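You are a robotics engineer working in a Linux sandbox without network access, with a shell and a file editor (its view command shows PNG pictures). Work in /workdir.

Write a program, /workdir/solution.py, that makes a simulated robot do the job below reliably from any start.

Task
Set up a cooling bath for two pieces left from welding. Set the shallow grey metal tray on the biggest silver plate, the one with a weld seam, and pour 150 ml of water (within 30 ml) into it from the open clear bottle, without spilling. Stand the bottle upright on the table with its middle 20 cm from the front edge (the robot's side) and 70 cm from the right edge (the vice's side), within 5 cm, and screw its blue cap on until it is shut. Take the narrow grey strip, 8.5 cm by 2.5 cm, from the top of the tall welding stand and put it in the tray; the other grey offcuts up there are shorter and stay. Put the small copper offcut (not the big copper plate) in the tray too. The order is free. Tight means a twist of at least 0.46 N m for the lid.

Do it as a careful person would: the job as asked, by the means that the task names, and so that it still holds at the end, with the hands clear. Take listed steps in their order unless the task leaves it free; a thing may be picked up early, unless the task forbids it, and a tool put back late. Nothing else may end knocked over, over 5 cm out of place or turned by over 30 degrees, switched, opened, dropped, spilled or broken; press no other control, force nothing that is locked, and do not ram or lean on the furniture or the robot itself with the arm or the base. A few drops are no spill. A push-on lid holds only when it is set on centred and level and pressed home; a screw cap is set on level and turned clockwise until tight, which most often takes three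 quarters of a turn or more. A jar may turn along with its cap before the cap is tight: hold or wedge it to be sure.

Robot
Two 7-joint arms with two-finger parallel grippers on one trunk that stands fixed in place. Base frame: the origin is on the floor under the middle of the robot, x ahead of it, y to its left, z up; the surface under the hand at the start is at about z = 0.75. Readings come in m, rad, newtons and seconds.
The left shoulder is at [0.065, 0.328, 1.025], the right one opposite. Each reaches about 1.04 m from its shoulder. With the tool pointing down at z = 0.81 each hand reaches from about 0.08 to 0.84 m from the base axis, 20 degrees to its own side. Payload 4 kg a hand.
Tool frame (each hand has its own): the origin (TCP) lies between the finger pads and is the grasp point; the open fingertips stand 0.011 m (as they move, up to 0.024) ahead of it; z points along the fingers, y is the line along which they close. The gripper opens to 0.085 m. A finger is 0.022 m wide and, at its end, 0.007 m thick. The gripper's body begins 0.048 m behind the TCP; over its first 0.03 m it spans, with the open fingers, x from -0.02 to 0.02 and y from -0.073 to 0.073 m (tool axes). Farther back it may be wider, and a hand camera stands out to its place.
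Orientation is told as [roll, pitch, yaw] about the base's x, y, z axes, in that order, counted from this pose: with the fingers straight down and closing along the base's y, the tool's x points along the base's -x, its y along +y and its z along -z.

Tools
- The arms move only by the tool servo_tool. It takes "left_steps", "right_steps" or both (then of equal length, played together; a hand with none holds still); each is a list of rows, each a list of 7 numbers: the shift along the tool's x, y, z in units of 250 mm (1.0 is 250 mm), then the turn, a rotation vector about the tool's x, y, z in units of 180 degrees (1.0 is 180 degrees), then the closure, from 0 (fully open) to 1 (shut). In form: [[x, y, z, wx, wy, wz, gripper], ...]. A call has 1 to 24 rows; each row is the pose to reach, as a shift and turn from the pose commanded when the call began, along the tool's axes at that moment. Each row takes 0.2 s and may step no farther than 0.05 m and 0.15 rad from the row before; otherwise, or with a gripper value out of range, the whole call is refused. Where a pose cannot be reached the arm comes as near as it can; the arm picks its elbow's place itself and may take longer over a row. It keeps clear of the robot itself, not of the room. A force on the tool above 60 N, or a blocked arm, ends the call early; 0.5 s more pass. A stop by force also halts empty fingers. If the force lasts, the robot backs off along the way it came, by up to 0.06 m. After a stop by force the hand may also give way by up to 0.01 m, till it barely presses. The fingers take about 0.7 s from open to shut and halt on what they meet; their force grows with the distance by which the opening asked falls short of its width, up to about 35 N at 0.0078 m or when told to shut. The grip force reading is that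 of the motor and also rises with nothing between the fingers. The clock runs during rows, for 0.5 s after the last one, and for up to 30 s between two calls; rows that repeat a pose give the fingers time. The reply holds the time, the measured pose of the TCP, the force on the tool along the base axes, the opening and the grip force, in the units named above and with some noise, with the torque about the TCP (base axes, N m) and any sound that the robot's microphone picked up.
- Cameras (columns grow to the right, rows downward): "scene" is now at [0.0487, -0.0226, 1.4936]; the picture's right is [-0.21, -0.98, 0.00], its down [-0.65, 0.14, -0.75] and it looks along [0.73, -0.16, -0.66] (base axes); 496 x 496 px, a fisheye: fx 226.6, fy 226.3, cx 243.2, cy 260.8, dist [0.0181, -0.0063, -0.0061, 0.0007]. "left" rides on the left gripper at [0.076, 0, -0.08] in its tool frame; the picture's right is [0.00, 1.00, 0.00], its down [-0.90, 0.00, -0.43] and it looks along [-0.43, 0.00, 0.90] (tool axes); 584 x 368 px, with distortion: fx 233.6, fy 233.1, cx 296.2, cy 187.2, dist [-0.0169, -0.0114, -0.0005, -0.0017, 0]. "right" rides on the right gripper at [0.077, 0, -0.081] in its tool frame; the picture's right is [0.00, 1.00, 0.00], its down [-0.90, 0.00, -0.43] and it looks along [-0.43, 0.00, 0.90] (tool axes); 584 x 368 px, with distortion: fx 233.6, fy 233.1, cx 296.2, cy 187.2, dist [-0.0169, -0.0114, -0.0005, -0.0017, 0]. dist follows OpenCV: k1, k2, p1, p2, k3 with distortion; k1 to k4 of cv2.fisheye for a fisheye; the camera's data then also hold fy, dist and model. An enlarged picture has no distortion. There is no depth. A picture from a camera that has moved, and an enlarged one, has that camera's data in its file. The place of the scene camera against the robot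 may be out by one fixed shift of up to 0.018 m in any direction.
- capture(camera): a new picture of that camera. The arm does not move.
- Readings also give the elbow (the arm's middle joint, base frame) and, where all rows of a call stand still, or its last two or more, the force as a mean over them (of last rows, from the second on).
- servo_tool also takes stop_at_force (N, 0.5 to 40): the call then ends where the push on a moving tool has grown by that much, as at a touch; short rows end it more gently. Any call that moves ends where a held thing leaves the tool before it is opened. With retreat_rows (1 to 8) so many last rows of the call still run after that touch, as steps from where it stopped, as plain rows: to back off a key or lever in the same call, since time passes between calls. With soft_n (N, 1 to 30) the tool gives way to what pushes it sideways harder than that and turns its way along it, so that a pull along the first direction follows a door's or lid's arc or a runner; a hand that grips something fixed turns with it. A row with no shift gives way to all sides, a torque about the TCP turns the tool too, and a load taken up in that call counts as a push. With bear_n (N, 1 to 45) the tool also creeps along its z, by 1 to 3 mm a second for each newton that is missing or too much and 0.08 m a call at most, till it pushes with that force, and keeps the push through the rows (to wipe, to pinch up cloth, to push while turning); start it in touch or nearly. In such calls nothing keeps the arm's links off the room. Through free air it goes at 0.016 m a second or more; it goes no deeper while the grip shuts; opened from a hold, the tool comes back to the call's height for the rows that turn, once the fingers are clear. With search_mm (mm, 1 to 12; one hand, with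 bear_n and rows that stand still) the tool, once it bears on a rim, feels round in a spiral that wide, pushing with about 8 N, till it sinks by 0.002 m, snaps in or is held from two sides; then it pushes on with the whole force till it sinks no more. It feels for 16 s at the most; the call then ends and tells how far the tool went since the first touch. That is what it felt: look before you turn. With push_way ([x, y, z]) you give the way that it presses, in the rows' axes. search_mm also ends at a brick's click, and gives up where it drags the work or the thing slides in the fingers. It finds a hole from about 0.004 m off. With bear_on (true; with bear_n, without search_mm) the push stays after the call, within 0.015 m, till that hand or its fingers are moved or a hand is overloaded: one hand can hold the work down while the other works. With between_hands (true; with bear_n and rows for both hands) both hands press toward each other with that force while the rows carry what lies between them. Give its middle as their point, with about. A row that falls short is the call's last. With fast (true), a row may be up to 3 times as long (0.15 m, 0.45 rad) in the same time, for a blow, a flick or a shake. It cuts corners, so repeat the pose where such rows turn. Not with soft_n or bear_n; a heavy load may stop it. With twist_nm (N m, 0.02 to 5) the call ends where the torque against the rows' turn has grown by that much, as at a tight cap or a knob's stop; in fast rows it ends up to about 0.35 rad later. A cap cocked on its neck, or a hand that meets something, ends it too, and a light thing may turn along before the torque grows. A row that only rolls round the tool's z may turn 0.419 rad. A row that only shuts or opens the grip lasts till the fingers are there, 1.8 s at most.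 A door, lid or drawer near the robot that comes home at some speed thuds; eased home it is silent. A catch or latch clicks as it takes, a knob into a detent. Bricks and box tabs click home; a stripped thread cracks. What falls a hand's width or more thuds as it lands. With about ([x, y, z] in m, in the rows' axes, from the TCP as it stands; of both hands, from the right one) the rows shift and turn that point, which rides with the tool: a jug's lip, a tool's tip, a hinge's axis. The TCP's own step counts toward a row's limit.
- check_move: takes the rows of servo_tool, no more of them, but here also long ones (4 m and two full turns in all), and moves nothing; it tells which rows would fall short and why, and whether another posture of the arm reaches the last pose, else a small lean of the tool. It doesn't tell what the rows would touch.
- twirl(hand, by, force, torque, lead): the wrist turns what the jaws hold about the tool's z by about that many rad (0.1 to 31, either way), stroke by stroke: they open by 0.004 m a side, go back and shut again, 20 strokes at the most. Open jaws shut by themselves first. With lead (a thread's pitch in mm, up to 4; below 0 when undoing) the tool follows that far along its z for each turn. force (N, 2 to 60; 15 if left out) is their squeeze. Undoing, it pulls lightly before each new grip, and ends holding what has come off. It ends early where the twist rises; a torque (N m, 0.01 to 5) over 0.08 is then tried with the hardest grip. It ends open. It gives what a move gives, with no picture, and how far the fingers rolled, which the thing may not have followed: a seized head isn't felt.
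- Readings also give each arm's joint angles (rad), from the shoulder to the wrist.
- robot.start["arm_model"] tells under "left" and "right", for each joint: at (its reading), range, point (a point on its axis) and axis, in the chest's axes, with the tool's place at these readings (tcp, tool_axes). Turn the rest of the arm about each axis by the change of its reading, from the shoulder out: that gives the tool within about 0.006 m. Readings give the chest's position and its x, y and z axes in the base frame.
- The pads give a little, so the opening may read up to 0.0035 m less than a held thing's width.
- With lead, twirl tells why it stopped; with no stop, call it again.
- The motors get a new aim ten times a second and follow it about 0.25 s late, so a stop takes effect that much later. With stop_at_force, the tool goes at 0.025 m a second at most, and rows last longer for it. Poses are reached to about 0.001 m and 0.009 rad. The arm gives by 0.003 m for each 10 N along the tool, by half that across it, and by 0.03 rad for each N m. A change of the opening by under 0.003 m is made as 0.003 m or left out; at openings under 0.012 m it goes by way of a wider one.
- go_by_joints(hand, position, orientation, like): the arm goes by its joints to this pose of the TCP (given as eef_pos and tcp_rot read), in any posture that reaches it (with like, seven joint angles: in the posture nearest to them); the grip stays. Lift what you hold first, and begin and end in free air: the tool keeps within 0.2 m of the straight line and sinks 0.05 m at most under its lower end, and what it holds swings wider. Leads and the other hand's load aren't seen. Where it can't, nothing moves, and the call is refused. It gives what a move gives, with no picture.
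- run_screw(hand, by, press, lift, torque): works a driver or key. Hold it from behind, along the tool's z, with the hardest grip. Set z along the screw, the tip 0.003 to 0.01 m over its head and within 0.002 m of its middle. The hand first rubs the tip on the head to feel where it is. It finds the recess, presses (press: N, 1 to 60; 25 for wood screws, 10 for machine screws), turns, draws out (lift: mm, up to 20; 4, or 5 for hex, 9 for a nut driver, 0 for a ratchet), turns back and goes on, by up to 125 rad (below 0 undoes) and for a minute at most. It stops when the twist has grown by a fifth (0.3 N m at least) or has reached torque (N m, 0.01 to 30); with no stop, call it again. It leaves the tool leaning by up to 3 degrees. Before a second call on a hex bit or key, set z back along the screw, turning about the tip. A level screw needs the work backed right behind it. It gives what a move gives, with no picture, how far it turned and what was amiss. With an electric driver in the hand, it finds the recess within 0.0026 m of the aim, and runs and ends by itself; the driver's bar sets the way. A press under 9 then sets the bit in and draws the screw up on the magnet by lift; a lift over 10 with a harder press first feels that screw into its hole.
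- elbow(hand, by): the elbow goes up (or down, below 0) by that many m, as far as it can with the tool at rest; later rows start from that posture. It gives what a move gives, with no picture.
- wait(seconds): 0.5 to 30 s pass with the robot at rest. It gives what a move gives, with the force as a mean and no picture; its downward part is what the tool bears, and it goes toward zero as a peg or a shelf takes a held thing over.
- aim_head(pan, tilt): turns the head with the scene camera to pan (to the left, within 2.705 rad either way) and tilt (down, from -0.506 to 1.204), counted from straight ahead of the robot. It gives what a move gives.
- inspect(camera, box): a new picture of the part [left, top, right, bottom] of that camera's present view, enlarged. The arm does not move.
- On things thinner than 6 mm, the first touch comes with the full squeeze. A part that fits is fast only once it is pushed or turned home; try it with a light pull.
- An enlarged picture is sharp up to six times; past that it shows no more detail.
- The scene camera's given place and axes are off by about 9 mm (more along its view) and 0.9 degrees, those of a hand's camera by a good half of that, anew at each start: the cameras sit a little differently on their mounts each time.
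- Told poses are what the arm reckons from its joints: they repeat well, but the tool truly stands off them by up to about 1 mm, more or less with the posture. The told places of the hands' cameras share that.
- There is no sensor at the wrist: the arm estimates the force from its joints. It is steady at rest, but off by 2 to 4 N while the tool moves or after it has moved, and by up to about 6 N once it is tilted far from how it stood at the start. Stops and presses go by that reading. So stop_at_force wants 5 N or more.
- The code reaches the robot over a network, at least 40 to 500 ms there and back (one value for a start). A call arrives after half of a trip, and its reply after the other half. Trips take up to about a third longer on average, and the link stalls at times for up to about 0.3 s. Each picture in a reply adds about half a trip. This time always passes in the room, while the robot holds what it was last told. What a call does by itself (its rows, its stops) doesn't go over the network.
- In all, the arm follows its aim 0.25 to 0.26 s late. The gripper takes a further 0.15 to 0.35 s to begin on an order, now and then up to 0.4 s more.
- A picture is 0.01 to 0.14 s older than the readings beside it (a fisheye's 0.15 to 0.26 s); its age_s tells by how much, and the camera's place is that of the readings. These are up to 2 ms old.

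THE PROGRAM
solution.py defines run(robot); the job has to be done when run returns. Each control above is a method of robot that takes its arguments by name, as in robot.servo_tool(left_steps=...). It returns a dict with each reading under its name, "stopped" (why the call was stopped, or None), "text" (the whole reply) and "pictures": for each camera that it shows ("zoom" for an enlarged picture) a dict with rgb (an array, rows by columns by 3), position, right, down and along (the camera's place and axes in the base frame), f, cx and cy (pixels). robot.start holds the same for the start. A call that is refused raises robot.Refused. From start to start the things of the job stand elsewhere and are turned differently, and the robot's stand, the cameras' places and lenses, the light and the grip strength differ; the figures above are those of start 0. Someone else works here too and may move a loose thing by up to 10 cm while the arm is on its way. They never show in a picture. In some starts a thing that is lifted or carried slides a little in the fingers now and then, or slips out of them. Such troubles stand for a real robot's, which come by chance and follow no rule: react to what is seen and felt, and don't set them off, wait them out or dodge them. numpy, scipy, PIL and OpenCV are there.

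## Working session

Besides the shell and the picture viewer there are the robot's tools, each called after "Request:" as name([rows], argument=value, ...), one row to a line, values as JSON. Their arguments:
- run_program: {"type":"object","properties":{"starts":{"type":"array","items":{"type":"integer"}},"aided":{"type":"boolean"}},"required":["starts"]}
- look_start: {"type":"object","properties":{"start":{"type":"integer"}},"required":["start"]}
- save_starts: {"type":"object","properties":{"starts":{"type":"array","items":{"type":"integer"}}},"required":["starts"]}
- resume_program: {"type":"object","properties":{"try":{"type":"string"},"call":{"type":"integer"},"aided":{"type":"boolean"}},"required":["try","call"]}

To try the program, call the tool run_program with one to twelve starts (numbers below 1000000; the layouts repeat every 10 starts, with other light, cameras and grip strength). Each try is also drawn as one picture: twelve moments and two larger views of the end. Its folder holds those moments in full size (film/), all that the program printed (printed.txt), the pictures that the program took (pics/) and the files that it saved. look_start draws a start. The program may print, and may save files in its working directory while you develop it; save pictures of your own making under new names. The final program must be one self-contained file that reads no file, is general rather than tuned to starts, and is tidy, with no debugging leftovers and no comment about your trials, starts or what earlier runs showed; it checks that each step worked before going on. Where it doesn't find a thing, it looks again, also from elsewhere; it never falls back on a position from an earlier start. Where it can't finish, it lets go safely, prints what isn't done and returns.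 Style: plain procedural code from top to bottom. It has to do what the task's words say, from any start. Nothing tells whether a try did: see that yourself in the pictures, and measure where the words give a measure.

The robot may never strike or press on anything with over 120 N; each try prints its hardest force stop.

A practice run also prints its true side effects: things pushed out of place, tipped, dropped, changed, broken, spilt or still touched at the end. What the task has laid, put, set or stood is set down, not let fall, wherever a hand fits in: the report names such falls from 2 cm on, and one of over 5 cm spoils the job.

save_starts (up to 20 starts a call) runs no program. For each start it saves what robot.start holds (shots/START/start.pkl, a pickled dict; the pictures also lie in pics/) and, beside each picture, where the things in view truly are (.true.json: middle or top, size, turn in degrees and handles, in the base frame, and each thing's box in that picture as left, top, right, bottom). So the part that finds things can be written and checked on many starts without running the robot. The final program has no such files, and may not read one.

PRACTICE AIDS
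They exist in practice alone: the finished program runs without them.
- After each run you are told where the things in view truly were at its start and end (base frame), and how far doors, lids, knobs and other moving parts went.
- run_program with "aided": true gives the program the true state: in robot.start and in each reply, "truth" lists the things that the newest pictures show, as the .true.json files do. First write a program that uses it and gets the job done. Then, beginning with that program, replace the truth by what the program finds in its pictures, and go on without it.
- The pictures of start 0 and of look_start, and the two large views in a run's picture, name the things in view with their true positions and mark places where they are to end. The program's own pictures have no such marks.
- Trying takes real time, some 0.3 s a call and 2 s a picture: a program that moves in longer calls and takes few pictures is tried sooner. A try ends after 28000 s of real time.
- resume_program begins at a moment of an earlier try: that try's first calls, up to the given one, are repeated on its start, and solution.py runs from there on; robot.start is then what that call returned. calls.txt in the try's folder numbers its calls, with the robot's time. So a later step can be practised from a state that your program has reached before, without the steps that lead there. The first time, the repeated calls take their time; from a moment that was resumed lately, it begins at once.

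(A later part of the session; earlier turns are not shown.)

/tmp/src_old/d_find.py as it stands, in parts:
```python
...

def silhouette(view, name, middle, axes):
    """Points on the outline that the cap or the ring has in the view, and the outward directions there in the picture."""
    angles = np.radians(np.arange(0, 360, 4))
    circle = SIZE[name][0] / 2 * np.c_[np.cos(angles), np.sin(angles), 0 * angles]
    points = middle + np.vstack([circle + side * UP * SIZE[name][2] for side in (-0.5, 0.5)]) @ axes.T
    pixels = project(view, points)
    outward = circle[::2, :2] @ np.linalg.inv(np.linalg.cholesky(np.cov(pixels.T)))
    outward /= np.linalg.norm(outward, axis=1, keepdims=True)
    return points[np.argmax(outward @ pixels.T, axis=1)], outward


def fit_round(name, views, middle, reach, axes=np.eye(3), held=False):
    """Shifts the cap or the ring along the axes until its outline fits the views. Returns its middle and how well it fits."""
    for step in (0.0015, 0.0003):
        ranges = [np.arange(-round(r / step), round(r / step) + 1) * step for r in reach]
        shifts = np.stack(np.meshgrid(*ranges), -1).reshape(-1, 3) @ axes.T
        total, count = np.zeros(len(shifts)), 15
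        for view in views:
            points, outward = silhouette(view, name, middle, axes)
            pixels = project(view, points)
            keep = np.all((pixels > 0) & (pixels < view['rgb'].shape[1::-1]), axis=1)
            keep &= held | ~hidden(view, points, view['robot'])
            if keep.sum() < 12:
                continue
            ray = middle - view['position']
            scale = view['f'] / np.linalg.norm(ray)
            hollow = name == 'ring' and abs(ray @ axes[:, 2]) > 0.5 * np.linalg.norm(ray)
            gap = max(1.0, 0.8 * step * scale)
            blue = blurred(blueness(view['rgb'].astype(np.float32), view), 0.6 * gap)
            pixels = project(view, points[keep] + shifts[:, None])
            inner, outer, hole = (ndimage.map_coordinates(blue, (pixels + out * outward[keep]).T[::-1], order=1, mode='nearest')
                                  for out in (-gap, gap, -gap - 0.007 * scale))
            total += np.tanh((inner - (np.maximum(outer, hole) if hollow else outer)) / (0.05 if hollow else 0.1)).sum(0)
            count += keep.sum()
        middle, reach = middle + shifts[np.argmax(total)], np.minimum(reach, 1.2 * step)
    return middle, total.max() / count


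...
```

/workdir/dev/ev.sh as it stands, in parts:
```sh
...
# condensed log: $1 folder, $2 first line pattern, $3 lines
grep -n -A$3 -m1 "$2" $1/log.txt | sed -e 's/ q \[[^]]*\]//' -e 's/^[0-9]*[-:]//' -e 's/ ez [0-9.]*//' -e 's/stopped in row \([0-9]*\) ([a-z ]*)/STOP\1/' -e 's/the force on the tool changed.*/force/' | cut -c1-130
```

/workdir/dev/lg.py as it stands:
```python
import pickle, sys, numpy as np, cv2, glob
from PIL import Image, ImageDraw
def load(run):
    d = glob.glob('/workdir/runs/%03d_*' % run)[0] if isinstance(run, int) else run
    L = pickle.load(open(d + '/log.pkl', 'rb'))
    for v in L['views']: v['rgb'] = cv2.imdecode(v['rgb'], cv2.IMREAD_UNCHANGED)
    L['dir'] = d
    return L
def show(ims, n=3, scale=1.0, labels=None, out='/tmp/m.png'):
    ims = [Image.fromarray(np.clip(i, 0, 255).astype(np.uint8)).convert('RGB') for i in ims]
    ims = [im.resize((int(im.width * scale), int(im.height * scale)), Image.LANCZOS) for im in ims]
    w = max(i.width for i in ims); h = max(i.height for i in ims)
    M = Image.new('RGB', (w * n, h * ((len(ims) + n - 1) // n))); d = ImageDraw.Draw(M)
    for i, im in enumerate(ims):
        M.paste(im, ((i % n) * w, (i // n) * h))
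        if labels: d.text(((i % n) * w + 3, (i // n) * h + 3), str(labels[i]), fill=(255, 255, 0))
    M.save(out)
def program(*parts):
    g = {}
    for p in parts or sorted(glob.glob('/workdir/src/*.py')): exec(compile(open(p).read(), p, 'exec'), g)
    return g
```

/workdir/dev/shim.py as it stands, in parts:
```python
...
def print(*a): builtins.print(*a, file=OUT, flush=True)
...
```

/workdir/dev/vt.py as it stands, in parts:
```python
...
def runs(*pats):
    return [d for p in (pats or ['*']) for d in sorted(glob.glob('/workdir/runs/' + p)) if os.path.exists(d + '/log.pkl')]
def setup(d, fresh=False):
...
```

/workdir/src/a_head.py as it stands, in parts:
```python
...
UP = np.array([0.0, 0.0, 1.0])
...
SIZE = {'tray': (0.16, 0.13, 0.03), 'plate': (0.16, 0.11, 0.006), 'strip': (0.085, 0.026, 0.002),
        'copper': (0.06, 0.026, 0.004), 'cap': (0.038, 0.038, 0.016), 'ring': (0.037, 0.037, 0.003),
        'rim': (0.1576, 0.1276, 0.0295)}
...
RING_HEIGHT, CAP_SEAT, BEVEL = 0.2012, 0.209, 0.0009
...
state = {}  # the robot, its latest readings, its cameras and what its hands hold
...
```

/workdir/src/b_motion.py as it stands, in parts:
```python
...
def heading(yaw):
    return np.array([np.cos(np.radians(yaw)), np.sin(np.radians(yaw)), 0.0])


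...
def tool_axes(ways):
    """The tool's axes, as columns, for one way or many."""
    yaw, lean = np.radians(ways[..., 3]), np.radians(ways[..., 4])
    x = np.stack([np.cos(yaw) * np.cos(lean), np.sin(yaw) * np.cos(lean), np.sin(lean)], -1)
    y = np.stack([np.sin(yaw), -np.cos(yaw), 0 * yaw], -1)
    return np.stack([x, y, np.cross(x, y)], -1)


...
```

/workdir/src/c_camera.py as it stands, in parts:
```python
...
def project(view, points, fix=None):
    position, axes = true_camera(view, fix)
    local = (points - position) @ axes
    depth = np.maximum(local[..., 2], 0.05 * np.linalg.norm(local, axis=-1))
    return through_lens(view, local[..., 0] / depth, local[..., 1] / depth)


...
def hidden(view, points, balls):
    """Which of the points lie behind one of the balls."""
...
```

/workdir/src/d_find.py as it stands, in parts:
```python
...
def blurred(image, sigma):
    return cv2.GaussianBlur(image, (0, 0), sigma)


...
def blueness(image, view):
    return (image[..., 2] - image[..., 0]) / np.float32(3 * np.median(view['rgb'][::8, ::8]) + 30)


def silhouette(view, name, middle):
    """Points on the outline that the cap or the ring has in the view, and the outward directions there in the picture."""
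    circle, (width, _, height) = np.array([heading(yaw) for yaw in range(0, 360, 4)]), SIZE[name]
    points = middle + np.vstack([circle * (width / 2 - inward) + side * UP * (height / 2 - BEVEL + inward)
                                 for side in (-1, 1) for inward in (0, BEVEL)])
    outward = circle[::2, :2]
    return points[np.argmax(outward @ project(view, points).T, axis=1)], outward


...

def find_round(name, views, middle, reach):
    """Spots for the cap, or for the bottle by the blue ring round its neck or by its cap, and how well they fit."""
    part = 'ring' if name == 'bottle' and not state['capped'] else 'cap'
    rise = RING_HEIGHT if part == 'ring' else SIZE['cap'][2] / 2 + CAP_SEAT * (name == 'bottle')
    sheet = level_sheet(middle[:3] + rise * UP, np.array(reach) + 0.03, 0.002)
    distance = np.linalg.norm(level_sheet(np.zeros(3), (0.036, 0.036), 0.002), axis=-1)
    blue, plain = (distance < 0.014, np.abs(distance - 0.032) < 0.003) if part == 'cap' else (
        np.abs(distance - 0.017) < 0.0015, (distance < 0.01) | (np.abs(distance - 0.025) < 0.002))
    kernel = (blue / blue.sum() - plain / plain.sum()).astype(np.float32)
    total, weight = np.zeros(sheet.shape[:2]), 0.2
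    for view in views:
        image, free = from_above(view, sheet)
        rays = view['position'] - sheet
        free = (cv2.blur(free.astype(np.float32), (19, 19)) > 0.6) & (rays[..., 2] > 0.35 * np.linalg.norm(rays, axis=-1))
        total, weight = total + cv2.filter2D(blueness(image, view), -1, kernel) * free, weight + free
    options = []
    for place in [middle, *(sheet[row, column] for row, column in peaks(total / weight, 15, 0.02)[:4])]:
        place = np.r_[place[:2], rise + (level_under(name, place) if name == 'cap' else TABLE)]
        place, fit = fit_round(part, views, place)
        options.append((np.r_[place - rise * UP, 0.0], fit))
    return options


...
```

```bash
cd /workdir; grep -E "^(<< water|!!|   line|   neck|>> tip_bottle \[np)" runs/016_start2[13]/log.txt | cut -d: -f2- | cut -c1-130; cat dev/vt.py
```

```text
   neck [ 0.   0.  83.2] middle [ 0.3883 -0.2066  0.8598] tilt 0.2 ('true', [0.389, -0.207, 0.859], 0)
   neck [-0.  0. 84.] middle [ 0.3887 -0.2064  0.8873] tilt 0.3 ('true', [0.389, -0.207, 0.886], 0)
   neck [-2.2  0.  85.1] middle [ 0.5121 -0.2586  0.8889] tilt 1.6 ('true', [0.513, -0.259, 0.886], 1)
   neck [-2.9  0.  86. ] middle [ 0.5125 -0.2584  0.8896] tilt 0.6 ('true', [0.513, -0.259, 0.886], 1)
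   neck [-2.   0.  86.2] middle [ 0.5342 -0.2665  0.8877] tilt 0.8 ('true', [0.535, -0.267, 0.884], 2)
   neck [-2.6  0.  86.1] middle [ 0.5308 -0.2678  0.8868] tilt 0.3 ('true', [0.531, -0.268, 0.883], 1)
   line 55 0.0892 0.71
   neck [-3.3  0.  85.8] middle [ 0.5386 -0.2657  0.8933] tilt 14.8 ('true', [0.538, -0.266, 0.89], 15)
   line 57 0.0896 0.66
   neck [-0.3  0.  84.1] middle [ 0.5461 -0.265   0.8909] tilt 29.8 ('true', [0.546, -0.265, 0.89], 29)
   line 59 0.0936 0.69
<< water_level 0.0912
   neck [-1.4  0.  83.8] middle [ 0.5603 -0.2618  0.867 ] tilt 60.1 ('true', [0.56, -0.262, 0.866], 60)
>> tip_bottle [np.float64(88.02750298898668), 0.6]
   neck [-2.2  0.  85.9] middle [ 0.5341 -0.2672  0.8898] tilt 0.7 ('true', [0.534, -0.267, 0.887], 1)
   line 63 0.0668 0.72
   neck [-2.8  0.  85.9] middle [ 0.5388 -0.2654  0.8934] tilt 14.9 ('true', [0.539, -0.266, 0.89], 15)
   line 65 0.0672 0.69
   neck [-1.3  0.  84.5] middle [ 0.5456 -0.2646  0.8913] tilt 29.9 ('true', [0.545, -0.265, 0.89], 30)
   line 67 0.0704 0.69
<< water_level 0.0684
   neck [-0.5  0.  83.6] middle [ 0.5602 -0.2617  0.8662] tilt 59.8 ('true', [0.56, -0.263, 0.865], 59)
>> tip_bottle [np.float64(89.65119235875326), 0.6]
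   neck [-2.6  0.  85.4] middle [ 0.5337 -0.267   0.8896] tilt 1.4 ('true', [0.534, -0.267, 0.887], 1)
   line 71 0.0548 0.71
   neck [-3.3  0.  85.7] middle [ 0.5396 -0.2659  0.8942] tilt 14.6 ('true', [0.539, -0.266, 0.891], 14)
   line 73 0.0544 0.7
   neck [-1.   0.  84.3] middle [ 0.5465 -0.2647  0.8906] tilt 30.3 ('true', [0.546, -0.265, 0.889], 30)
   line 75 0.0588 0.67
<< water_level 0.056
   neck [-0.4  0.  84.7] middle [ 0.4481 -0.1982  0.8872] tilt 0.4 ('true', [0.448, -0.198, 0.886], 1)
   neck [  0.    0.  106.2] middle [ 0.4485 -0.1984  0.8589] tilt 0.3 ('true', [0.449, -0.199, 0.859], 0)
   neck [ 0.   0.  83.2] middle [ 0.4069 -0.1517  0.8591] tilt 0.2 ('true', [0.407, -0.153, 0.859], 0)
   neck [ 0.   0.  82.4] middle [ 0.4068 -0.1512  0.8862] tilt 0.2 ('true', [0.407, -0.153, 0.887], 0)
   neck [-0.   0.  83.4] middle [ 0.4891 -0.2543  0.8875] tilt 0.2 ('true', [0.49, -0.256, 0.887], 0)
   neck [-0.   0.  83.8] middle [ 0.4904 -0.2541  0.8877] tilt 0.2 ('true', [0.491, -0.256, 0.887], 0)
   line 53 0.084 0.7
   neck [-0.   0.  83.5] middle [ 0.4963 -0.2521  0.8931] tilt 14.7 ('true', [0.497, -0.254, 0.893], 14)
   line 55 0.0844 0.65
   neck [ 0.   0.  82.1] middle [ 0.5031 -0.2515  0.8912] tilt 30.2 ('true', [0.504, -0.253, 0.892], 30)
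   line 57 0.0868 0.66
<< water_level 0.0856
   neck [ 0.8  0.  81.8] middle [ 0.5162 -0.2484  0.8668] tilt 59.9 ('true', [0.518, -0.25, 0.868], 60)
>> tip_bottle [np.float64(89.06454002602372), 0.6]
   neck [-0.   0.  83.3] middle [ 0.4908 -0.2532  0.8888] tilt 0.4 ('true', [0.491, -0.253, 0.889], 1)
   line 61 0.0608 0.63
   neck [-0.   0.  83.4] middle [ 0.497  -0.2534  0.8937] tilt 14.5 ('true', [0.497, -0.253, 0.894], 14)
   line 63 0.0624 0.64
   neck [ 0.   0.  81.9] middle [ 0.5027 -0.2516  0.8907] tilt 30.2 ('true', [0.503, -0.251, 0.892], 30)
   line 65 0.0648 0.65
<< water_level 0.0628
   neck [ 0.   0.  82.1] middle [ 0.5173 -0.2485  0.8671] tilt 59.9 ('true', [0.518, -0.248, 0.868], 60)
>> tip_bottle [np.float64(90.6882293957903), 0.6]
   neck [-0.   0.  83.5] middle [ 0.4908 -0.254   0.8886] tilt 0.3 ('true', [0.491, -0.254, 0.888], 0)
   line 69 0.0496 0.67
   neck [-0.   0.  83.4] middle [ 0.4966 -0.2525  0.894 ] tilt 14.6 ('true', [0.497, -0.253, 0.894], 15)
   line 71 0.0512 0.65
   neck [ 0.   0.  81.8] middle [ 0.5029 -0.2516  0.8907] tilt 30.4 ('true', [0.504, -0.252, 0.892], 30)
   line 73 0.0536 0.59
<< water_level 0.0512
   neck [ 0.   0.  81.6] middle [ 0.3993 -0.2474  0.886 ] tilt 0.1 ('true', [0.4, -0.248, 0.888], 0)
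   neck [  0.    0.  106.2] middle [ 0.4006 -0.2469  0.8587] tilt 0.2 ('true', [0.401, -0.248, 0.859], 0)
import sys, glob, time; sys.path.insert(0, '/workdir/dev')
from lg import *
import os
g = program(*['/workdir/src/' + f for f in sorted(os.listdir('/workdir/src')) if f.endswith('.py')])
globals().update({k: v for k, v in g.items() if k not in ('load', 'show', 'run')})
TRUE = {'sample tray': 'tray', 'welded sample plate': 'plate', 'water bottle': 'bottle', 'run-off strip': 'strip', 'copper offcut': 'copper', 'lid': 'cap', 'welding table': 'table'}
def spot_of(t):
    n = TRUE[t['name']]; yaw = t['yaw'] + (90 if t['size'][1] > t['size'][0] else 0)
    if n == 'table': return np.array([t['centre'][0] - 1.493 / 2, t['centre'][1] - 1.547 / 2, 0.75, 0.0])
    return np.array([*t['centre'][:2], t['centre'][2] - t['size'][2] / 2, yaw], float)
def runs(*pats):
    return [d for p in (pats or ['*']) for d in sorted(glob.glob('/workdir/runs/' + p)) if os.path.exists(d + '/log.pkl')]
def setup(d, fresh=False):
    L = load(d); world.clear(); state['mount fix'] = {c: np.zeros(6) for c in ('left', 'right', 'scene')}
    f = d + '/fix.pkl'
    if os.path.exists(f) and not fresh: state['mount fix'], L['holes'] = pickle.load(open(f, 'rb'))
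    else:
        L['holes'] = calibrate(L['views'][:13]); pickle.dump((state['mount fix'], L['holes']), open(f, 'wb'))
    world['table'] = spot_of(L['views'][0]['truth']['table'])
    state['first views'] = L['views'][:13]; state['capped'] = False
    return L
```

```bash
cd /workdir; cat > /tmp/a.py <<'EOF'
import sys; sys.path.insert(0,'dev')
from lg import *
L=load('runs/016_start22'); M=load('runs/016_start20')
V=L['views']; W=M['views']
show([V[i]['rgb'] for i in (53,55,57)]+[W[i]['rgb'] for i in (49,50,71)],3,1.0,labels=[53,55,57,49,50,71])
EOF
python /tmp/a.py
```

```text
(no output)
```

View /tmp/m.png

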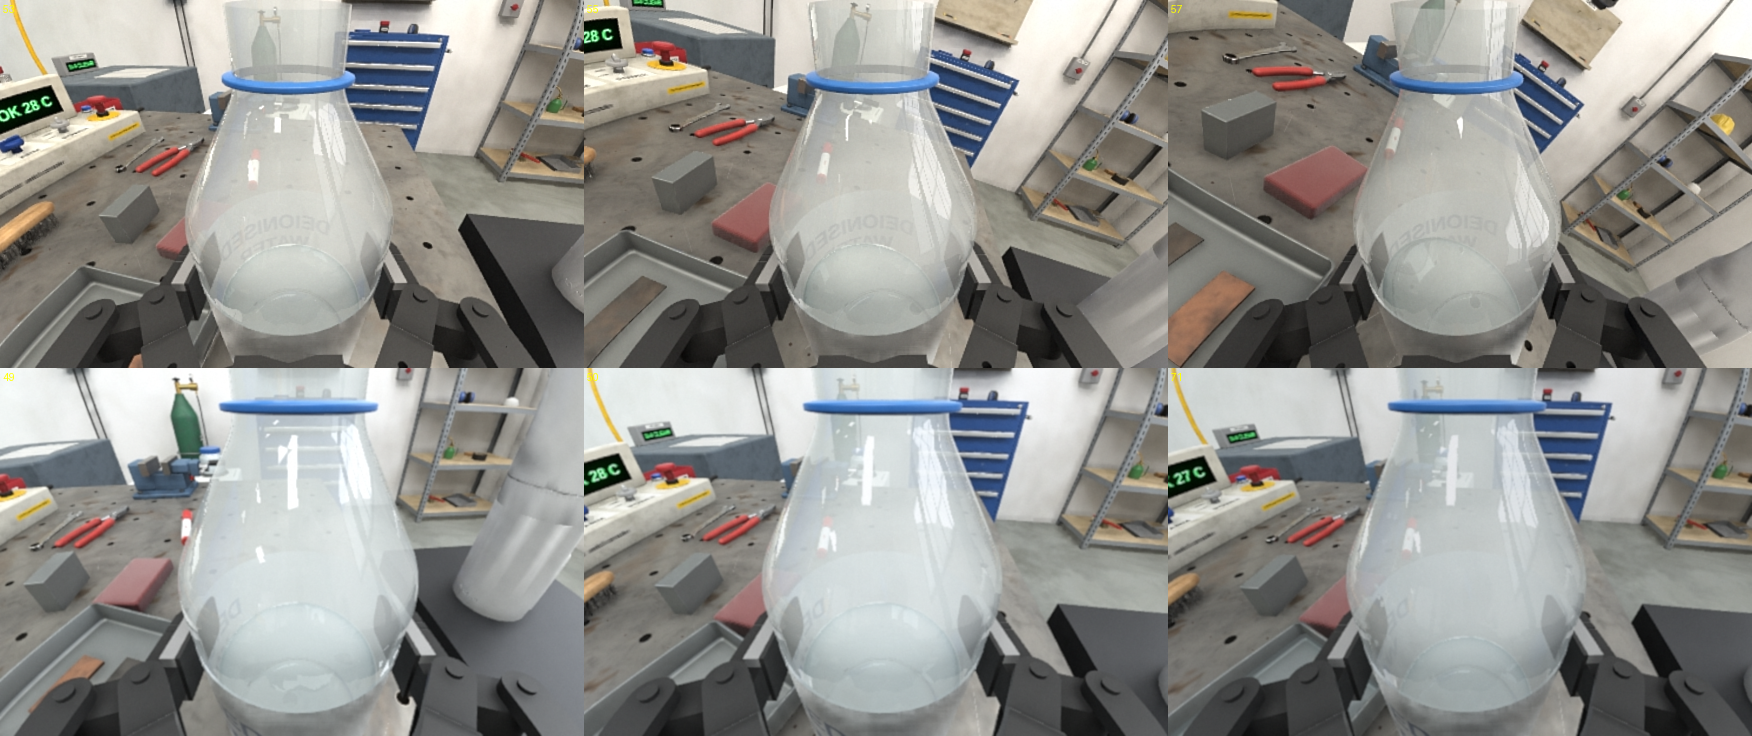

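```bash
cd /workdir; for s in 20 21 23; do grep " wait l" runs/016_start$s/log.txt | sed -e 's/ q .*//' | awk '{printf "%s ", $NF} END {print ""}'; done; cat dev/slides.py; python dev/slides.py 2>&1 | tail -60
```

```text
-4.2 -3.8 -3.7 -3.1 -4.7 -4.7 -4.3 -4.9 -2.4 -4.4 -3.4 -0.8 
-4.3 -3.9 -5.0 -4.2 -3.6 -3.7 -4.4 -4.0 -2.6 -3.0 -3.3 -1.5 
-7.4 -7.9 -8.3 -7.3 -8.0 -6.9 -7.9 -7.0 -5.2 -6.6 -5.8 -3.5 
import sys,re,glob,numpy as np
sys.path.insert(0,'/workdir/dev')
from lg import program
g=program('/workdir/src/a_head.py','/workdir/src/b_motion.py')
def slides(d):
    f=d+'/log.txt'
    import os
    if not os.path.exists(f): f=d+'/printed.txt'
    pend=[]; last={}; out=[]
    for l in open(f):
        m=re.match(r'\s+truth (\S+) (\w+) \[(.*)\] (\S+) (\S+)',l)
        if m: pend.append((m[2],np.array(eval(m[3])),float(m[4]),float(m[5]))); continue
        m=re.match(r'(\d+) (\S+) (\w+) ([lr]) (\d+) \[(.*?)\] \[(.*?)\] w (\S+)',l)
        if not m: continue
        p=np.array(eval(m[6])); yl=[float(x) for x in m[7].split()]; w=float(m[8]); R=g['tool_axes'](np.r_[p,yl])
        for n,c,yaw,tilt in pend:
            want={'strip':.026,'copper':.026,'cap':.037,'tray':.003,'bottle':.078}.get(n,9)
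            if abs(w-want)<.0025 and np.linalg.norm(c-p)<.09:
                if n=='bottle' and tilt>12: continue
                o=np.r_[(c-p)@R*1000,tilt]
                if n not in last or np.abs(o-last[n]).max()>2.6: out.append('%s %s%s'%(m[1],n if n not in last else '->',np.round(o).astype(int).tolist())); last[n]=o
            elif w<.001 and n in last: out.append('%s %s LOST'%(m[1],n)); last.pop(n)
            elif n not in last or np.linalg.norm(c-p)>.15: out.append('%s %s FREE %s'%(m[1],n,c.tolist())) if w>.01 and np.linalg.norm(c-p)>.1 else None
        pend=[]
    return out
for d in sys.argv[1:]: print(d[5:],' '.join(slides(d)).replace(', ',','))
```

```bash
cd /workdir; python dev/slides.py runs/010* runs/016* | cut -c1-900
```

```text
010_start10 42 strip[7,0,29,0] 43 ->[7,0,30,3] 50 ->[7,0,30,0] 68 copper[-1,-1,22,0] 70 copper LOST
010_start11 42 strip[7,0,29,0] 66 copper[0,0,22,0] 87 tray[1,64,20,1] 111 bottle[14,0,-1,0] 175 cap[0,0,18,0]
010_start12 119 strip[14,0,32,1] 122 strip LOST 123 strip FREE [0.401,0.253,0.755] 140 copper[-9,1,22,0] 163 copper LOST 178 tray[0,-64,20,1] 202 bottle[15,-1,1,0] 224 ->[11,0,-2,2] 266 cap[0,0,19,0] 267 ->[1,-1,11,0] 268 ->[1,0,8,0] 281 cap LOST
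010_start13 42 strip[6,0,30,0] 67 copper[0,0,23,0] 88 tray[1,-64,19,0] 90 ->[1,-63,27,2] 113 bottle[14,0,-1,0] 154 ->[6,0,-5,3] 177 cap[-1,0,19,0] 178 ->[-1,0,24,0] 191 cap LOST
010_start14 42 strip[6,0,29,0] 86 copper[0,0,22,0] 107 tray[-1,63,19,1] 110 ->[-1,64,25,1] 132 bottle[-2,-1,3,0] 176 ->[-7,-1,2,2] 192 bottle FREE [0.401,-0.198,0.86] 199 cap[-1,0,19,1] 200 ->[-2,0,16,0]
010_start15 42 strip[7,0,29,0] 67 copper[-1,0,22,0] 88 tray[0,-63,21,1] 112 bottle[15,0,0,0] 176 cap[-1,1,18,0]
010_start16 53 strip[14,0,32,0] 96 copper[14,1,22,0] 119 tray[0,80,19,1] 143 bottle[15,0,0,0] 207 cap[0,-1,18,0]
010_start17 53 strip[14,0,32,1] 77 copper[0,1,22,0] 99 tray[-1,-63,19,1] 122 bottle[14,2,0,0] 187 cap[1,0,18,0]
010_start18 42 strip[6,0,29,0] 98 copper[-15,-1,21,0] 121 tray[0,-63,19,1]
010_start19 42 strip[6,0,28,0] 88 copper[0,0,22,0] 93 copper LOST 114 tray[0,64,20,1] 138 bottle[14,-1,1,0] 140 ->[10,0,1,2] 181 ->[4,0,0,3] 194 ->[-1,0,0,5] 206 cap[0,-1,18,0] 220 cap LOST 226 cap FREE [0.451,-0.203,0.963]
016_start20 42 strip[8,1,29,0] 68 copper[1,0,22,0] 90 tray[3,-63,20,1] 120 bottle[-8,0,5,1] 124 ->[-8,1,5,4] 126 ->[-8,1,6,1] 207 cap[0,0,18,0]
016_start21 42 strip[7,-1,30,0] 66 copper[0,0,22,0] 90 tray[2,64,20,1] 120 bottle[-9,0,4,0] 205 cap[2,-1,19,1]
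016_start22 42 strip[6,-1,29,0] 67 copper[-9,0,23,0] 92 tray[-2,-63,20,0] 125 bottle[-8,0,2,0]
016_start23 42 strip[8,0,30,0] 44 ->[8,0,30,3] 50 ->[8,0,29,0] 67 copper[2,0,22,0] 87 tray[1,-63,21,1] 91 ->[1,-63,24,2] 118 bottle[-8,0,5,0] 199 cap[2,0,18,0]
```

```bash
cd /workdir; cat > /tmp/a.py <<'EOF'
import sys; sys.path.insert(0,'dev')
from lg import *
ims=[];lab=[]
for s,ids in ((22,(53,55,57)),(20,(49,50,71)),(21,(54,56,58)),(23,(52,54,56))):
    V=load('runs/016_start%d'%s)['views']
    for i in ids:
        ims.append(V[i]['rgb'][10:120,190:410]); lab.append('%d %d f%.0f'%(s,i,V[i]['f']))
show(ims,3,2.4,labels=lab)
EOF
python /tmp/a.py
```

```text
(no output)
```

View /tmp/m.png

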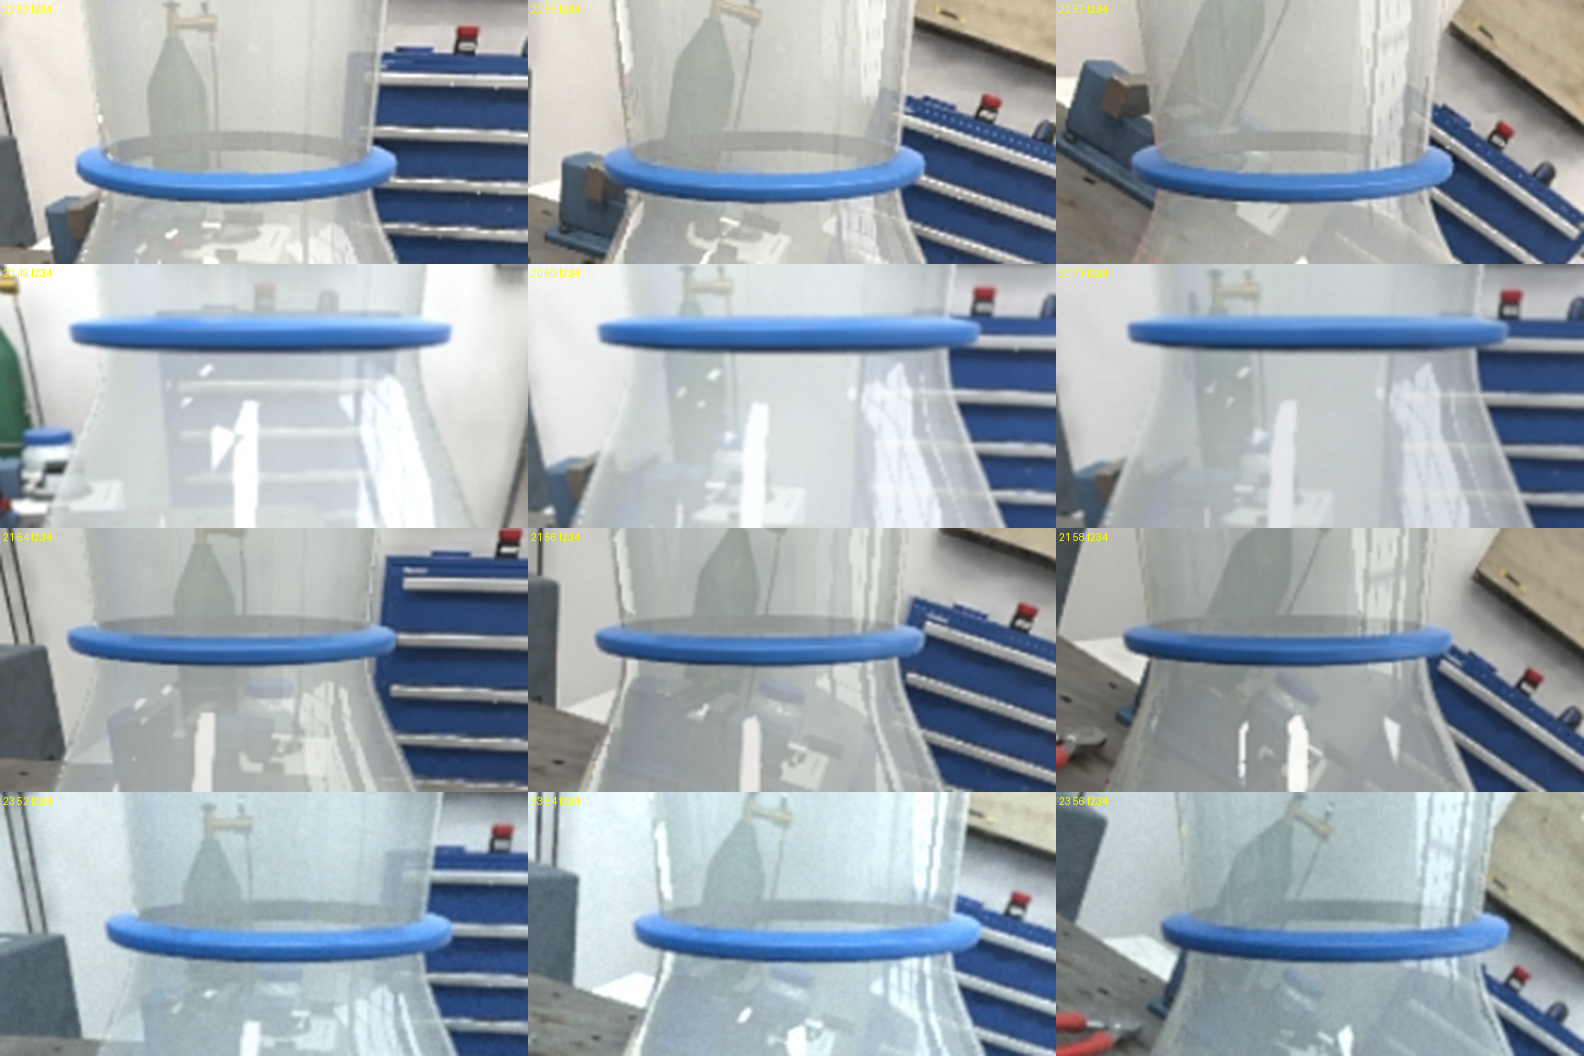

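```bash
cd /workdir; cat > /tmp/a.py <<'EOF'
import sys,glob,pickle; sys.path.insert(0,'dev')
from lg import *
from scipy.spatial.transform import Rotation as R
for d in sorted(glob.glob('runs/01[06]_*')):
    L=pickle.load(open(d+'/log.pkl','rb')); out=[]
    for v in L['views'][:3]:
        if v['camera']=='scene': continue
        p,a=v['tool'][v['camera']]
        out.append((v['camera'][0],np.round((v['position']-p)@a*1000,1).tolist(),np.round(np.degrees(np.arctan2(*(v['axes'][:,2]@a)[[0,2]])),1),round(v['f'])))
    print(d[5:],out)
EOF
python /tmp/a.py; ls shots
```

```text
010_start10 [('l', [76.2, 0.2, -81.3], np.float64(-25.5), 234), ('r', [76.0, 0.8, -81.9], np.float64(-25.5), 234)]
010_start11 [('l', [76.4, -0.2, -81.6], np.float64(-25.5), 234), ('r', [75.1, -0.1, -82.3], np.float64(-25.5), 234)]
010_start12 [('l', [76.0, -0.8, -81.4], np.float64(-25.4), 234), ('r', [75.6, -0.6, -81.8], np.float64(-25.5), 234)]
010_start13 [('l', [77.3, 0.9, -81.5], np.float64(-25.5), 234), ('r', [78.0, 1.0, -82.1], np.float64(-25.5), 234)]
010_start14 [('l', [76.2, -0.4, -81.3], np.float64(-25.5), 234), ('r', [76.0, -0.7, -81.7], np.float64(-25.4), 234)]
010_start15 [('l', [77.1, -0.4, -81.2], np.float64(-25.4), 234), ('r', [77.5, -1.5, -82.4], np.float64(-25.4), 234)]
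010_start16 [('l', [77.6, -0.8, -80.8], np.float64(-25.4), 234), ('r', [75.7, -1.6, -82.1], np.float64(-25.4), 234)]
010_start17 [('l', [77.2, -0.8, -81.5], np.float64(-25.5), 234), ('r', [77.3, -1.6, -82.3], np.float64(-25.6), 234)]
010_start18 [('l', [77.5, 0.5, -81.8], np.float64(-25.6), 234), ('r', [78.0, 0.5, -81.9], np.float64(-25.5), 234)]
010_start19 [('l', [78.0, -0.0, -81.1], np.float64(-25.5), 234), ('r', [78.5, -0.1, -82.0], np.float64(-25.5), 234)]
016_start20 [('l', [77.4, 0.6, -81.6], np.float64(-25.5), 234), ('r', [77.6, 0.7, -82.1], np.float64(-25.5), 234)]
016_start21 [('l', [77.8, 0.6, -81.4], np.float64(-25.4), 234), ('r', [78.8, 0.9, -82.2], np.float64(-25.5), 234)]
016_start22 [('l', [76.3, -0.6, -81.3], np.float64(-25.5), 234), ('r', [75.2, -1.2, -82.3], np.float64(-25.5), 234)]
016_start23 [('l', [77.1, 0.6, -81.4], np.float64(-25.4), 234), ('r', [77.3, 1.6, -81.9], np.float64(-25.5), 234)]
0
1
10
11
12
13
14
15
16
17
18
19
2
3
4
5
6
7
8
9
```

```bash
cd /workdir; cat > /tmp/a.py <<'EOF'
import sys,glob,pickle; sys.path.insert(0,'dev')
from vt import *
for d in runs('01[06]_*'):
    L=setup(d); print(d[-11:], ' | '.join(str(np.round(state['mount fix'][c]*[1000,1000,1000,57.3,57.3,57.3],1).tolist()) for c in ('left','right','scene')))
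EOF
OMP_NUM_THREADS=1 python /tmp/a.py
```

```text
010_start10 [3.5, 2.0, 7.0, -0.3, 0.3, 0.2] | [3.6, 4.1, 8.4, 0.1, 1.0, 0.3] | [5.3, 2.4, 14.2, -0.7, 0.0, -0.6]
010_start11 [-0.2, 4.7, -5.9, 0.1, -0.5, -0.8] | [-6.7, -0.5, 6.6, 0.0, 0.0, -0.2] | [-7.6, -1.6, 9.7, -0.1, -0.2, -0.1]
010_start12 [3.3, -0.2, -8.2, 0.3, -0.5, 0.2] | [2.1, 2.3, 9.9, 0.5, 0.2, -0.1] | [-6.1, 9.4, 1.4, -0.8, 0.4, 1.3]
010_start13 [5.0, 0.2, 6.5, -0.2, -0.1, 0.4] | [-0.1, 1.3, 7.6, -0.2, -0.5, -0.0] | [-3.1, 6.5, 12.8, -0.4, -0.3, 0.3]
010_start14 [6.9, 3.8, -0.7, 0.2, 0.4, -0.1] | [0.8, 7.8, -8.5, 0.0, 0.2, -0.3] | [7.4, 5.7, 14.3, 0.3, 0.5, 0.9]
010_start15 [8.4, -1.1, -7.9, 0.1, -0.2, -0.8] | [2.5, 4.6, -6.1, 0.1, 0.3, 0.1] | [1.5, 6.7, -1.1, -0.4, 0.6, -0.0]
010_start16 [5.5, 8.0, 1.7, -0.1, -0.3, -0.5] | [9.9, 4.4, 0.3, -0.1, 0.1, -0.1] | [-6.4, 10.9, 34.4, -0.2, 0.4, 0.9]
010_start17 [-0.8, 2.2, 4.5, -0.2, -0.1, 0.1] | [4.2, 4.3, 6.7, -0.1, 0.1, -0.2] | [-3.8, 2.0, 17.8, 0.3, 0.1, 0.5]
010_start18 [3.8, -2.3, -2.3, -0.1, -0.0, 0.1] | [-0.7, -2.0, 6.5, 0.6, -0.3, 0.2] | [5.6, 7.7, 16.1, -0.8, 0.2, 1.3]
010_start19 [-2.2, -3.7, 0.8, -0.3, -0.0, -0.1] | [-1.7, 3.2, 2.4, -0.6, 0.0, -0.3] | [-4.3, 14.7, -3.0, -0.4, 0.3, -0.9]
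016_start20 [-0.4, 2.4, 6.3, 0.0, 0.7, 0.5] | [9.0, 0.1, 6.9, -0.0, -0.2, 0.1] | [-13.3, 9.0, 9.5, -0.5, -0.1, 0.3]
016_start21 [4.3, 2.1, -3.7, -0.2, -0.2, 0.3] | [5.2, 4.8, 3.0, 0.5, 0.0, 0.7] | [1.4, 12.7, 3.5, 0.5, -0.1, 0.0]
016_start22 [1.6, -2.7, -8.2, -0.2, 0.8, -0.1] | [-2.1, -5.5, -1.1, 0.1, -0.3, 0.7] | [8.2, -2.6, 9.4, -0.6, 0.1, -0.4]
016_start23 [-2.5, -1.4, -0.4, 0.3, 0.2, 0.3] | [-1.1, 3.3, 0.1, 0.0, 0.3, 0.4] | [-8.5, 4.3, -4.3, -0.5, 0.3, 0.4]
```

```bash
cd /workdir; cp -r src /tmp/src_016; python - <<'EOF'
import re
p='src/d_find.py'; s=open(p).read()
a=s.index('def silhouette'); b=s.index('def find_round')
s=s[:a]+'''def silhouette(view, name, middle, axes):
    """Points on the outline that the cap or the ring has in the view, and the outward directions there in the picture."""
    circle, (width, _, height) = np.array([heading(yaw) for yaw in range(0, 360, 4)]), SIZE[name]
    points = middle + np.vstack([circle * (width / 2 - inward) + side * UP * (height / 2 - BEVEL + inward)
                                 for side in (-1, 1) for inward in (0, BEVEL)]) @ axes.T
    outward = circle[::2, :2]
    return points[np.argmax(outward @ project(view, points).T, axis=1)], outward


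def fit_round(name, views, middle, axes=np.eye(3), reach=(0.0075, 0.0075, 0.0)):
    """Shifts the cap or the ring along its axes until its outline fits the views. Returns its middle and how well it fits."""
    for step in (0.0015, 0.0003):
        spans = [np.arange(-round(far / step), round(far / step) + 1) * step for far in reach]
        shifts = np.stack(np.meshgrid(*spans), -1).reshape(-1, 3) @ axes.T
        total, count = np.zeros(len(shifts)), 15
        for view in views:
            points, outward = silhouette(view, name, middle, axes)
            pixels = project(view, points)
            covers = view['robot'][np.linalg.norm(view['robot'][:, :3] - middle, axis=1) > 0.045]
            keep = np.all((pixels > 0) & (pixels < view['rgb'].shape[1::-1]), axis=1) & ~hidden(view, points, covers)
            if keep.sum() < 12:
                continue
            ray = middle - view['position']
            scale = view['f'] / np.linalg.norm(ray)
            hollow = name == 'ring' and abs(ray @ axes[:, 2]) > 0.5 * np.linalg.norm(ray)
            gap = max(1.0, 0.8 * step * scale)
            blue = blurred(blueness(view['rgb'].astype(np.float32), view), 0.6 * gap)
            pixels = project(view, points[keep] + shifts[:, None])
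            inner, outer, hole = (ndimage.map_coordinates(blue, (pixels + out * outward[keep]).T[::-1], order=1, mode='nearest')
                                  for out in (-gap, gap, -gap - 0.007 * scale))
            total += np.tanh((inner - (np.maximum(outer, hole) if hollow else outer)) / (0.05 if hollow else 0.1)).sum(0)
            count += keep.sum()
        middle, reach = middle + shifts[np.argmax(total)], np.minimum(reach, 0.0018)
    return middle, total.max() / count


'''+s[b:]
open(p,'w').write(s)
EOF
cat > dev/vring.py <<'EOF'
import sys,glob,pickle; sys.path.insert(0,'dev')
from vt import *
for d in runs(*sys.argv[1:]):
    L=setup(d); out=[]; neck=np.array([0,0,.0832]); t0=time.time()
    for v in L['views']:
        if v['camera']!='left' or 'dist' not in v or not .07<v['width']['left']<.083: continue
        p,a=v['tool']['left']; axes=a@tool_axes(np.array([0,0,0,0,81.])).T; pivot=p+.002*axes[:,0]
        ring,fit=fit_round('ring',[v],pivot+axes@[0,0,.0832],axes,(.012,.003,.024))
        t=v['truth']['bottle']
        out.append('%d t%d %s %.2f'%(v['id'],t['tilt'],np.round((ring-pivot)@axes*1000,1).tolist(),fit))
    print(d[-11:],'%.1f'%(time.time()-t0),'\n   '+'\n   '.join(' | '.join(out[i:i+4]) for i in range(0,len(out),4)))
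EOF
OMP_NUM_THREADS=1 python dev/vring.py '016*' '015*' '010_start14'
```

```text
016_start20 1.1 
   48 t0 [0.3, -1.5, 80.5] 0.31 | 49 t1 [-0.3, -1.5, 80.5] 0.31 | 50 t0 [3.3, -2.1, 81.4] 0.27 | 51 t4 [4.8, -0.3, 81.1] 0.28
   52 t1 [3.3, -2.4, 81.4] 0.27 | 53 t2 [13.8, 1.8, 80.8] 0.34 | 55 t3 [1.2, -1.2, 81.1] 0.31 | 57 t15 [0.6, -1.5, 81.1] 0.33
   59 t30 [10.8, -4.8, 80.5] 0.39 | 61 t60 [10.8, -4.8, 80.2] 0.31 | 63 t0 [4.8, -0.3, 81.1] 0.29 | 65 t15 [3.3, -2.4, 81.1] 0.34
   67 t30 [4.8, -2.4, 80.8] 0.35 | 69 t60 [10.8, -4.5, 80.5] 0.30 | 71 t0 [4.8, -0.3, 81.1] 0.29 | 73 t15 [1.2, -1.5, 80.8] 0.31
   75 t30 [4.8, -2.7, 81.1] 0.35 | 78 t0 [1.2, -1.8, 81.1] 0.31 | 79 t0 [-2.4, 1.8, 73.9] 0.03
016_start21 0.9 
   48 t0 [-1.5, -2.4, 82.9] 0.36 | 49 t0 [-0.6, -3.0, 83.5] 0.37 | 50 t1 [2.7, -1.5, 82.3] 0.33 | 51 t1 [5.4, -0.6, 82.0] 0.30
   52 t2 [4.2, -1.2, 82.3] 0.33 | 54 t1 [5.7, -0.6, 82.3] 0.32 | 56 t15 [1.2, -2.1, 82.6] 0.35 | 58 t29 [0.6, -2.1, 82.0] 0.39
   60 t60 [6.3, -3.0, 81.7] 0.35 | 62 t1 [4.2, -1.2, 82.3] 0.33 | 64 t15 [4.5, -0.9, 82.0] 0.32 | 66 t30 [6.0, -3.3, 81.7] 0.36
   68 t59 [1.2, -1.8, 81.7] 0.36 | 70 t1 [2.7, -1.2, 82.3] 0.34 | 72 t14 [3.0, -1.2, 82.0] 0.33 | 74 t30 [1.2, -1.8, 82.3] 0.37
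   77 t1 [5.7, -0.6, 82.3] 0.31 | 78 t0 [-1.5, 2.7, 90.7] 0.13
016_start22 0.3 
   48 t0 [-0.6, 0.6, 83.8] 0.41 | 49 t0 [-5.1, 1.8, 84.7] 0.37 | 50 t0 [-1.5, 0.3, 83.8] 0.38 | 51 t0 [-0.9, 0.6, 83.8] 0.45
   53 t0 [-0.9, 0.3, 83.5] 0.45 | 55 t15 [-0.3, 0.6, 84.1] 0.41 | 57 t30 [-0.3, 0.0, 84.1] 0.39
016_start23 0.7 
   48 t0 [1.2, -0.6, 82.3] 0.34 | 49 t0 [-0.3, -0.3, 82.0] 0.37 | 50 t0 [-0.3, -0.3, 82.3] 0.31 | 52 t0 [-0.3, -0.6, 82.6] 0.31
   54 t14 [-0.3, -0.6, 82.6] 0.30 | 56 t30 [-0.0, -0.3, 82.3] 0.40 | 58 t60 [-0.3, -0.3, 82.3] 0.33 | 60 t1 [-2.7, -0.6, 82.6] 0.31
   62 t14 [-2.7, -0.6, 82.9] 0.35 | 64 t30 [-1.8, -0.6, 82.3] 0.40 | 66 t60 [-2.1, -0.9, 82.6] 0.34 | 68 t0 [-2.4, -0.3, 82.3] 0.32
   70 t15 [-1.8, -0.6, 82.6] 0.34 | 72 t30 [-1.8, -0.3, 82.3] 0.41 | 75 t0 [-1.5, -0.9, 82.3] 0.38 | 76 t0 [-11.1, 1.5, 92.5] 0.07
010_start14 0.5 
   51 t0 [13.8, 4.5, 90.4] 0.24 | 52 t0 [6.9, 2.1, 90.1] 0.23 | 53 t0 [10.8, 3.9, 90.1] 0.26 | 54 t0 [-1.2, -0.3, 88.9] 0.31
   58 t87 [2.4, -1.2, 90.1] 0.26 | 59 t0 [-0.9, 0.0, 88.9] 0.30 | 60 t0 [-0.6, -0.3, 88.9] 0.31 | 64 t90 [10.8, -3.6, 84.4] 0.32
   65 t2 [5.1, 3.0, 83.5] 0.37 | 66 t2 [11.7, -3.6, 83.5] 0.38 | 71 t1 [6.6, 3.9, 83.5] 0.32
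```

```bash
cd /workdir; cat > /tmp/a.py <<'EOF'
import sys,glob,pickle; sys.path.insert(0,'dev')
from vt import *
ims=[]
for s,i,nk in ((20,49,(-.3,-1.5,80.5)),(20,53,(-.3,-1.5,80.8)),(22,53,(-.9,.3,83.5)),(21,54,(-1.5,-2.4,82.9))):
    L=setup('/workdir/runs/016_start%d'%s); v=L['views'][i]
    p,a=v['tool']['left']; axes=a@tool_axes(np.array([0,0,0,0,81.])).T; pivot=p+.002*axes[:,0]
    pts,_=silhouette(v,'ring',pivot+axes@np.array(nk)/1000,axes); px=project(v,pts)
    y0=int(px[:,1].mean())-16; K=8
    im=cv2.resize(v['rgb'][y0:y0+36,205:395],None,fx=K,fy=K,interpolation=cv2.INTER_CUBIC)
    for x,y in (px-[205,y0]+.5)*K: cv2.circle(im,(int(x),int(y)),2,(255,0,0),-1)
    ims.append(im)
show(ims,1)
EOF
OMP_NUM_THREADS=1 python /tmp/a.py
```

```text
(no output)
```

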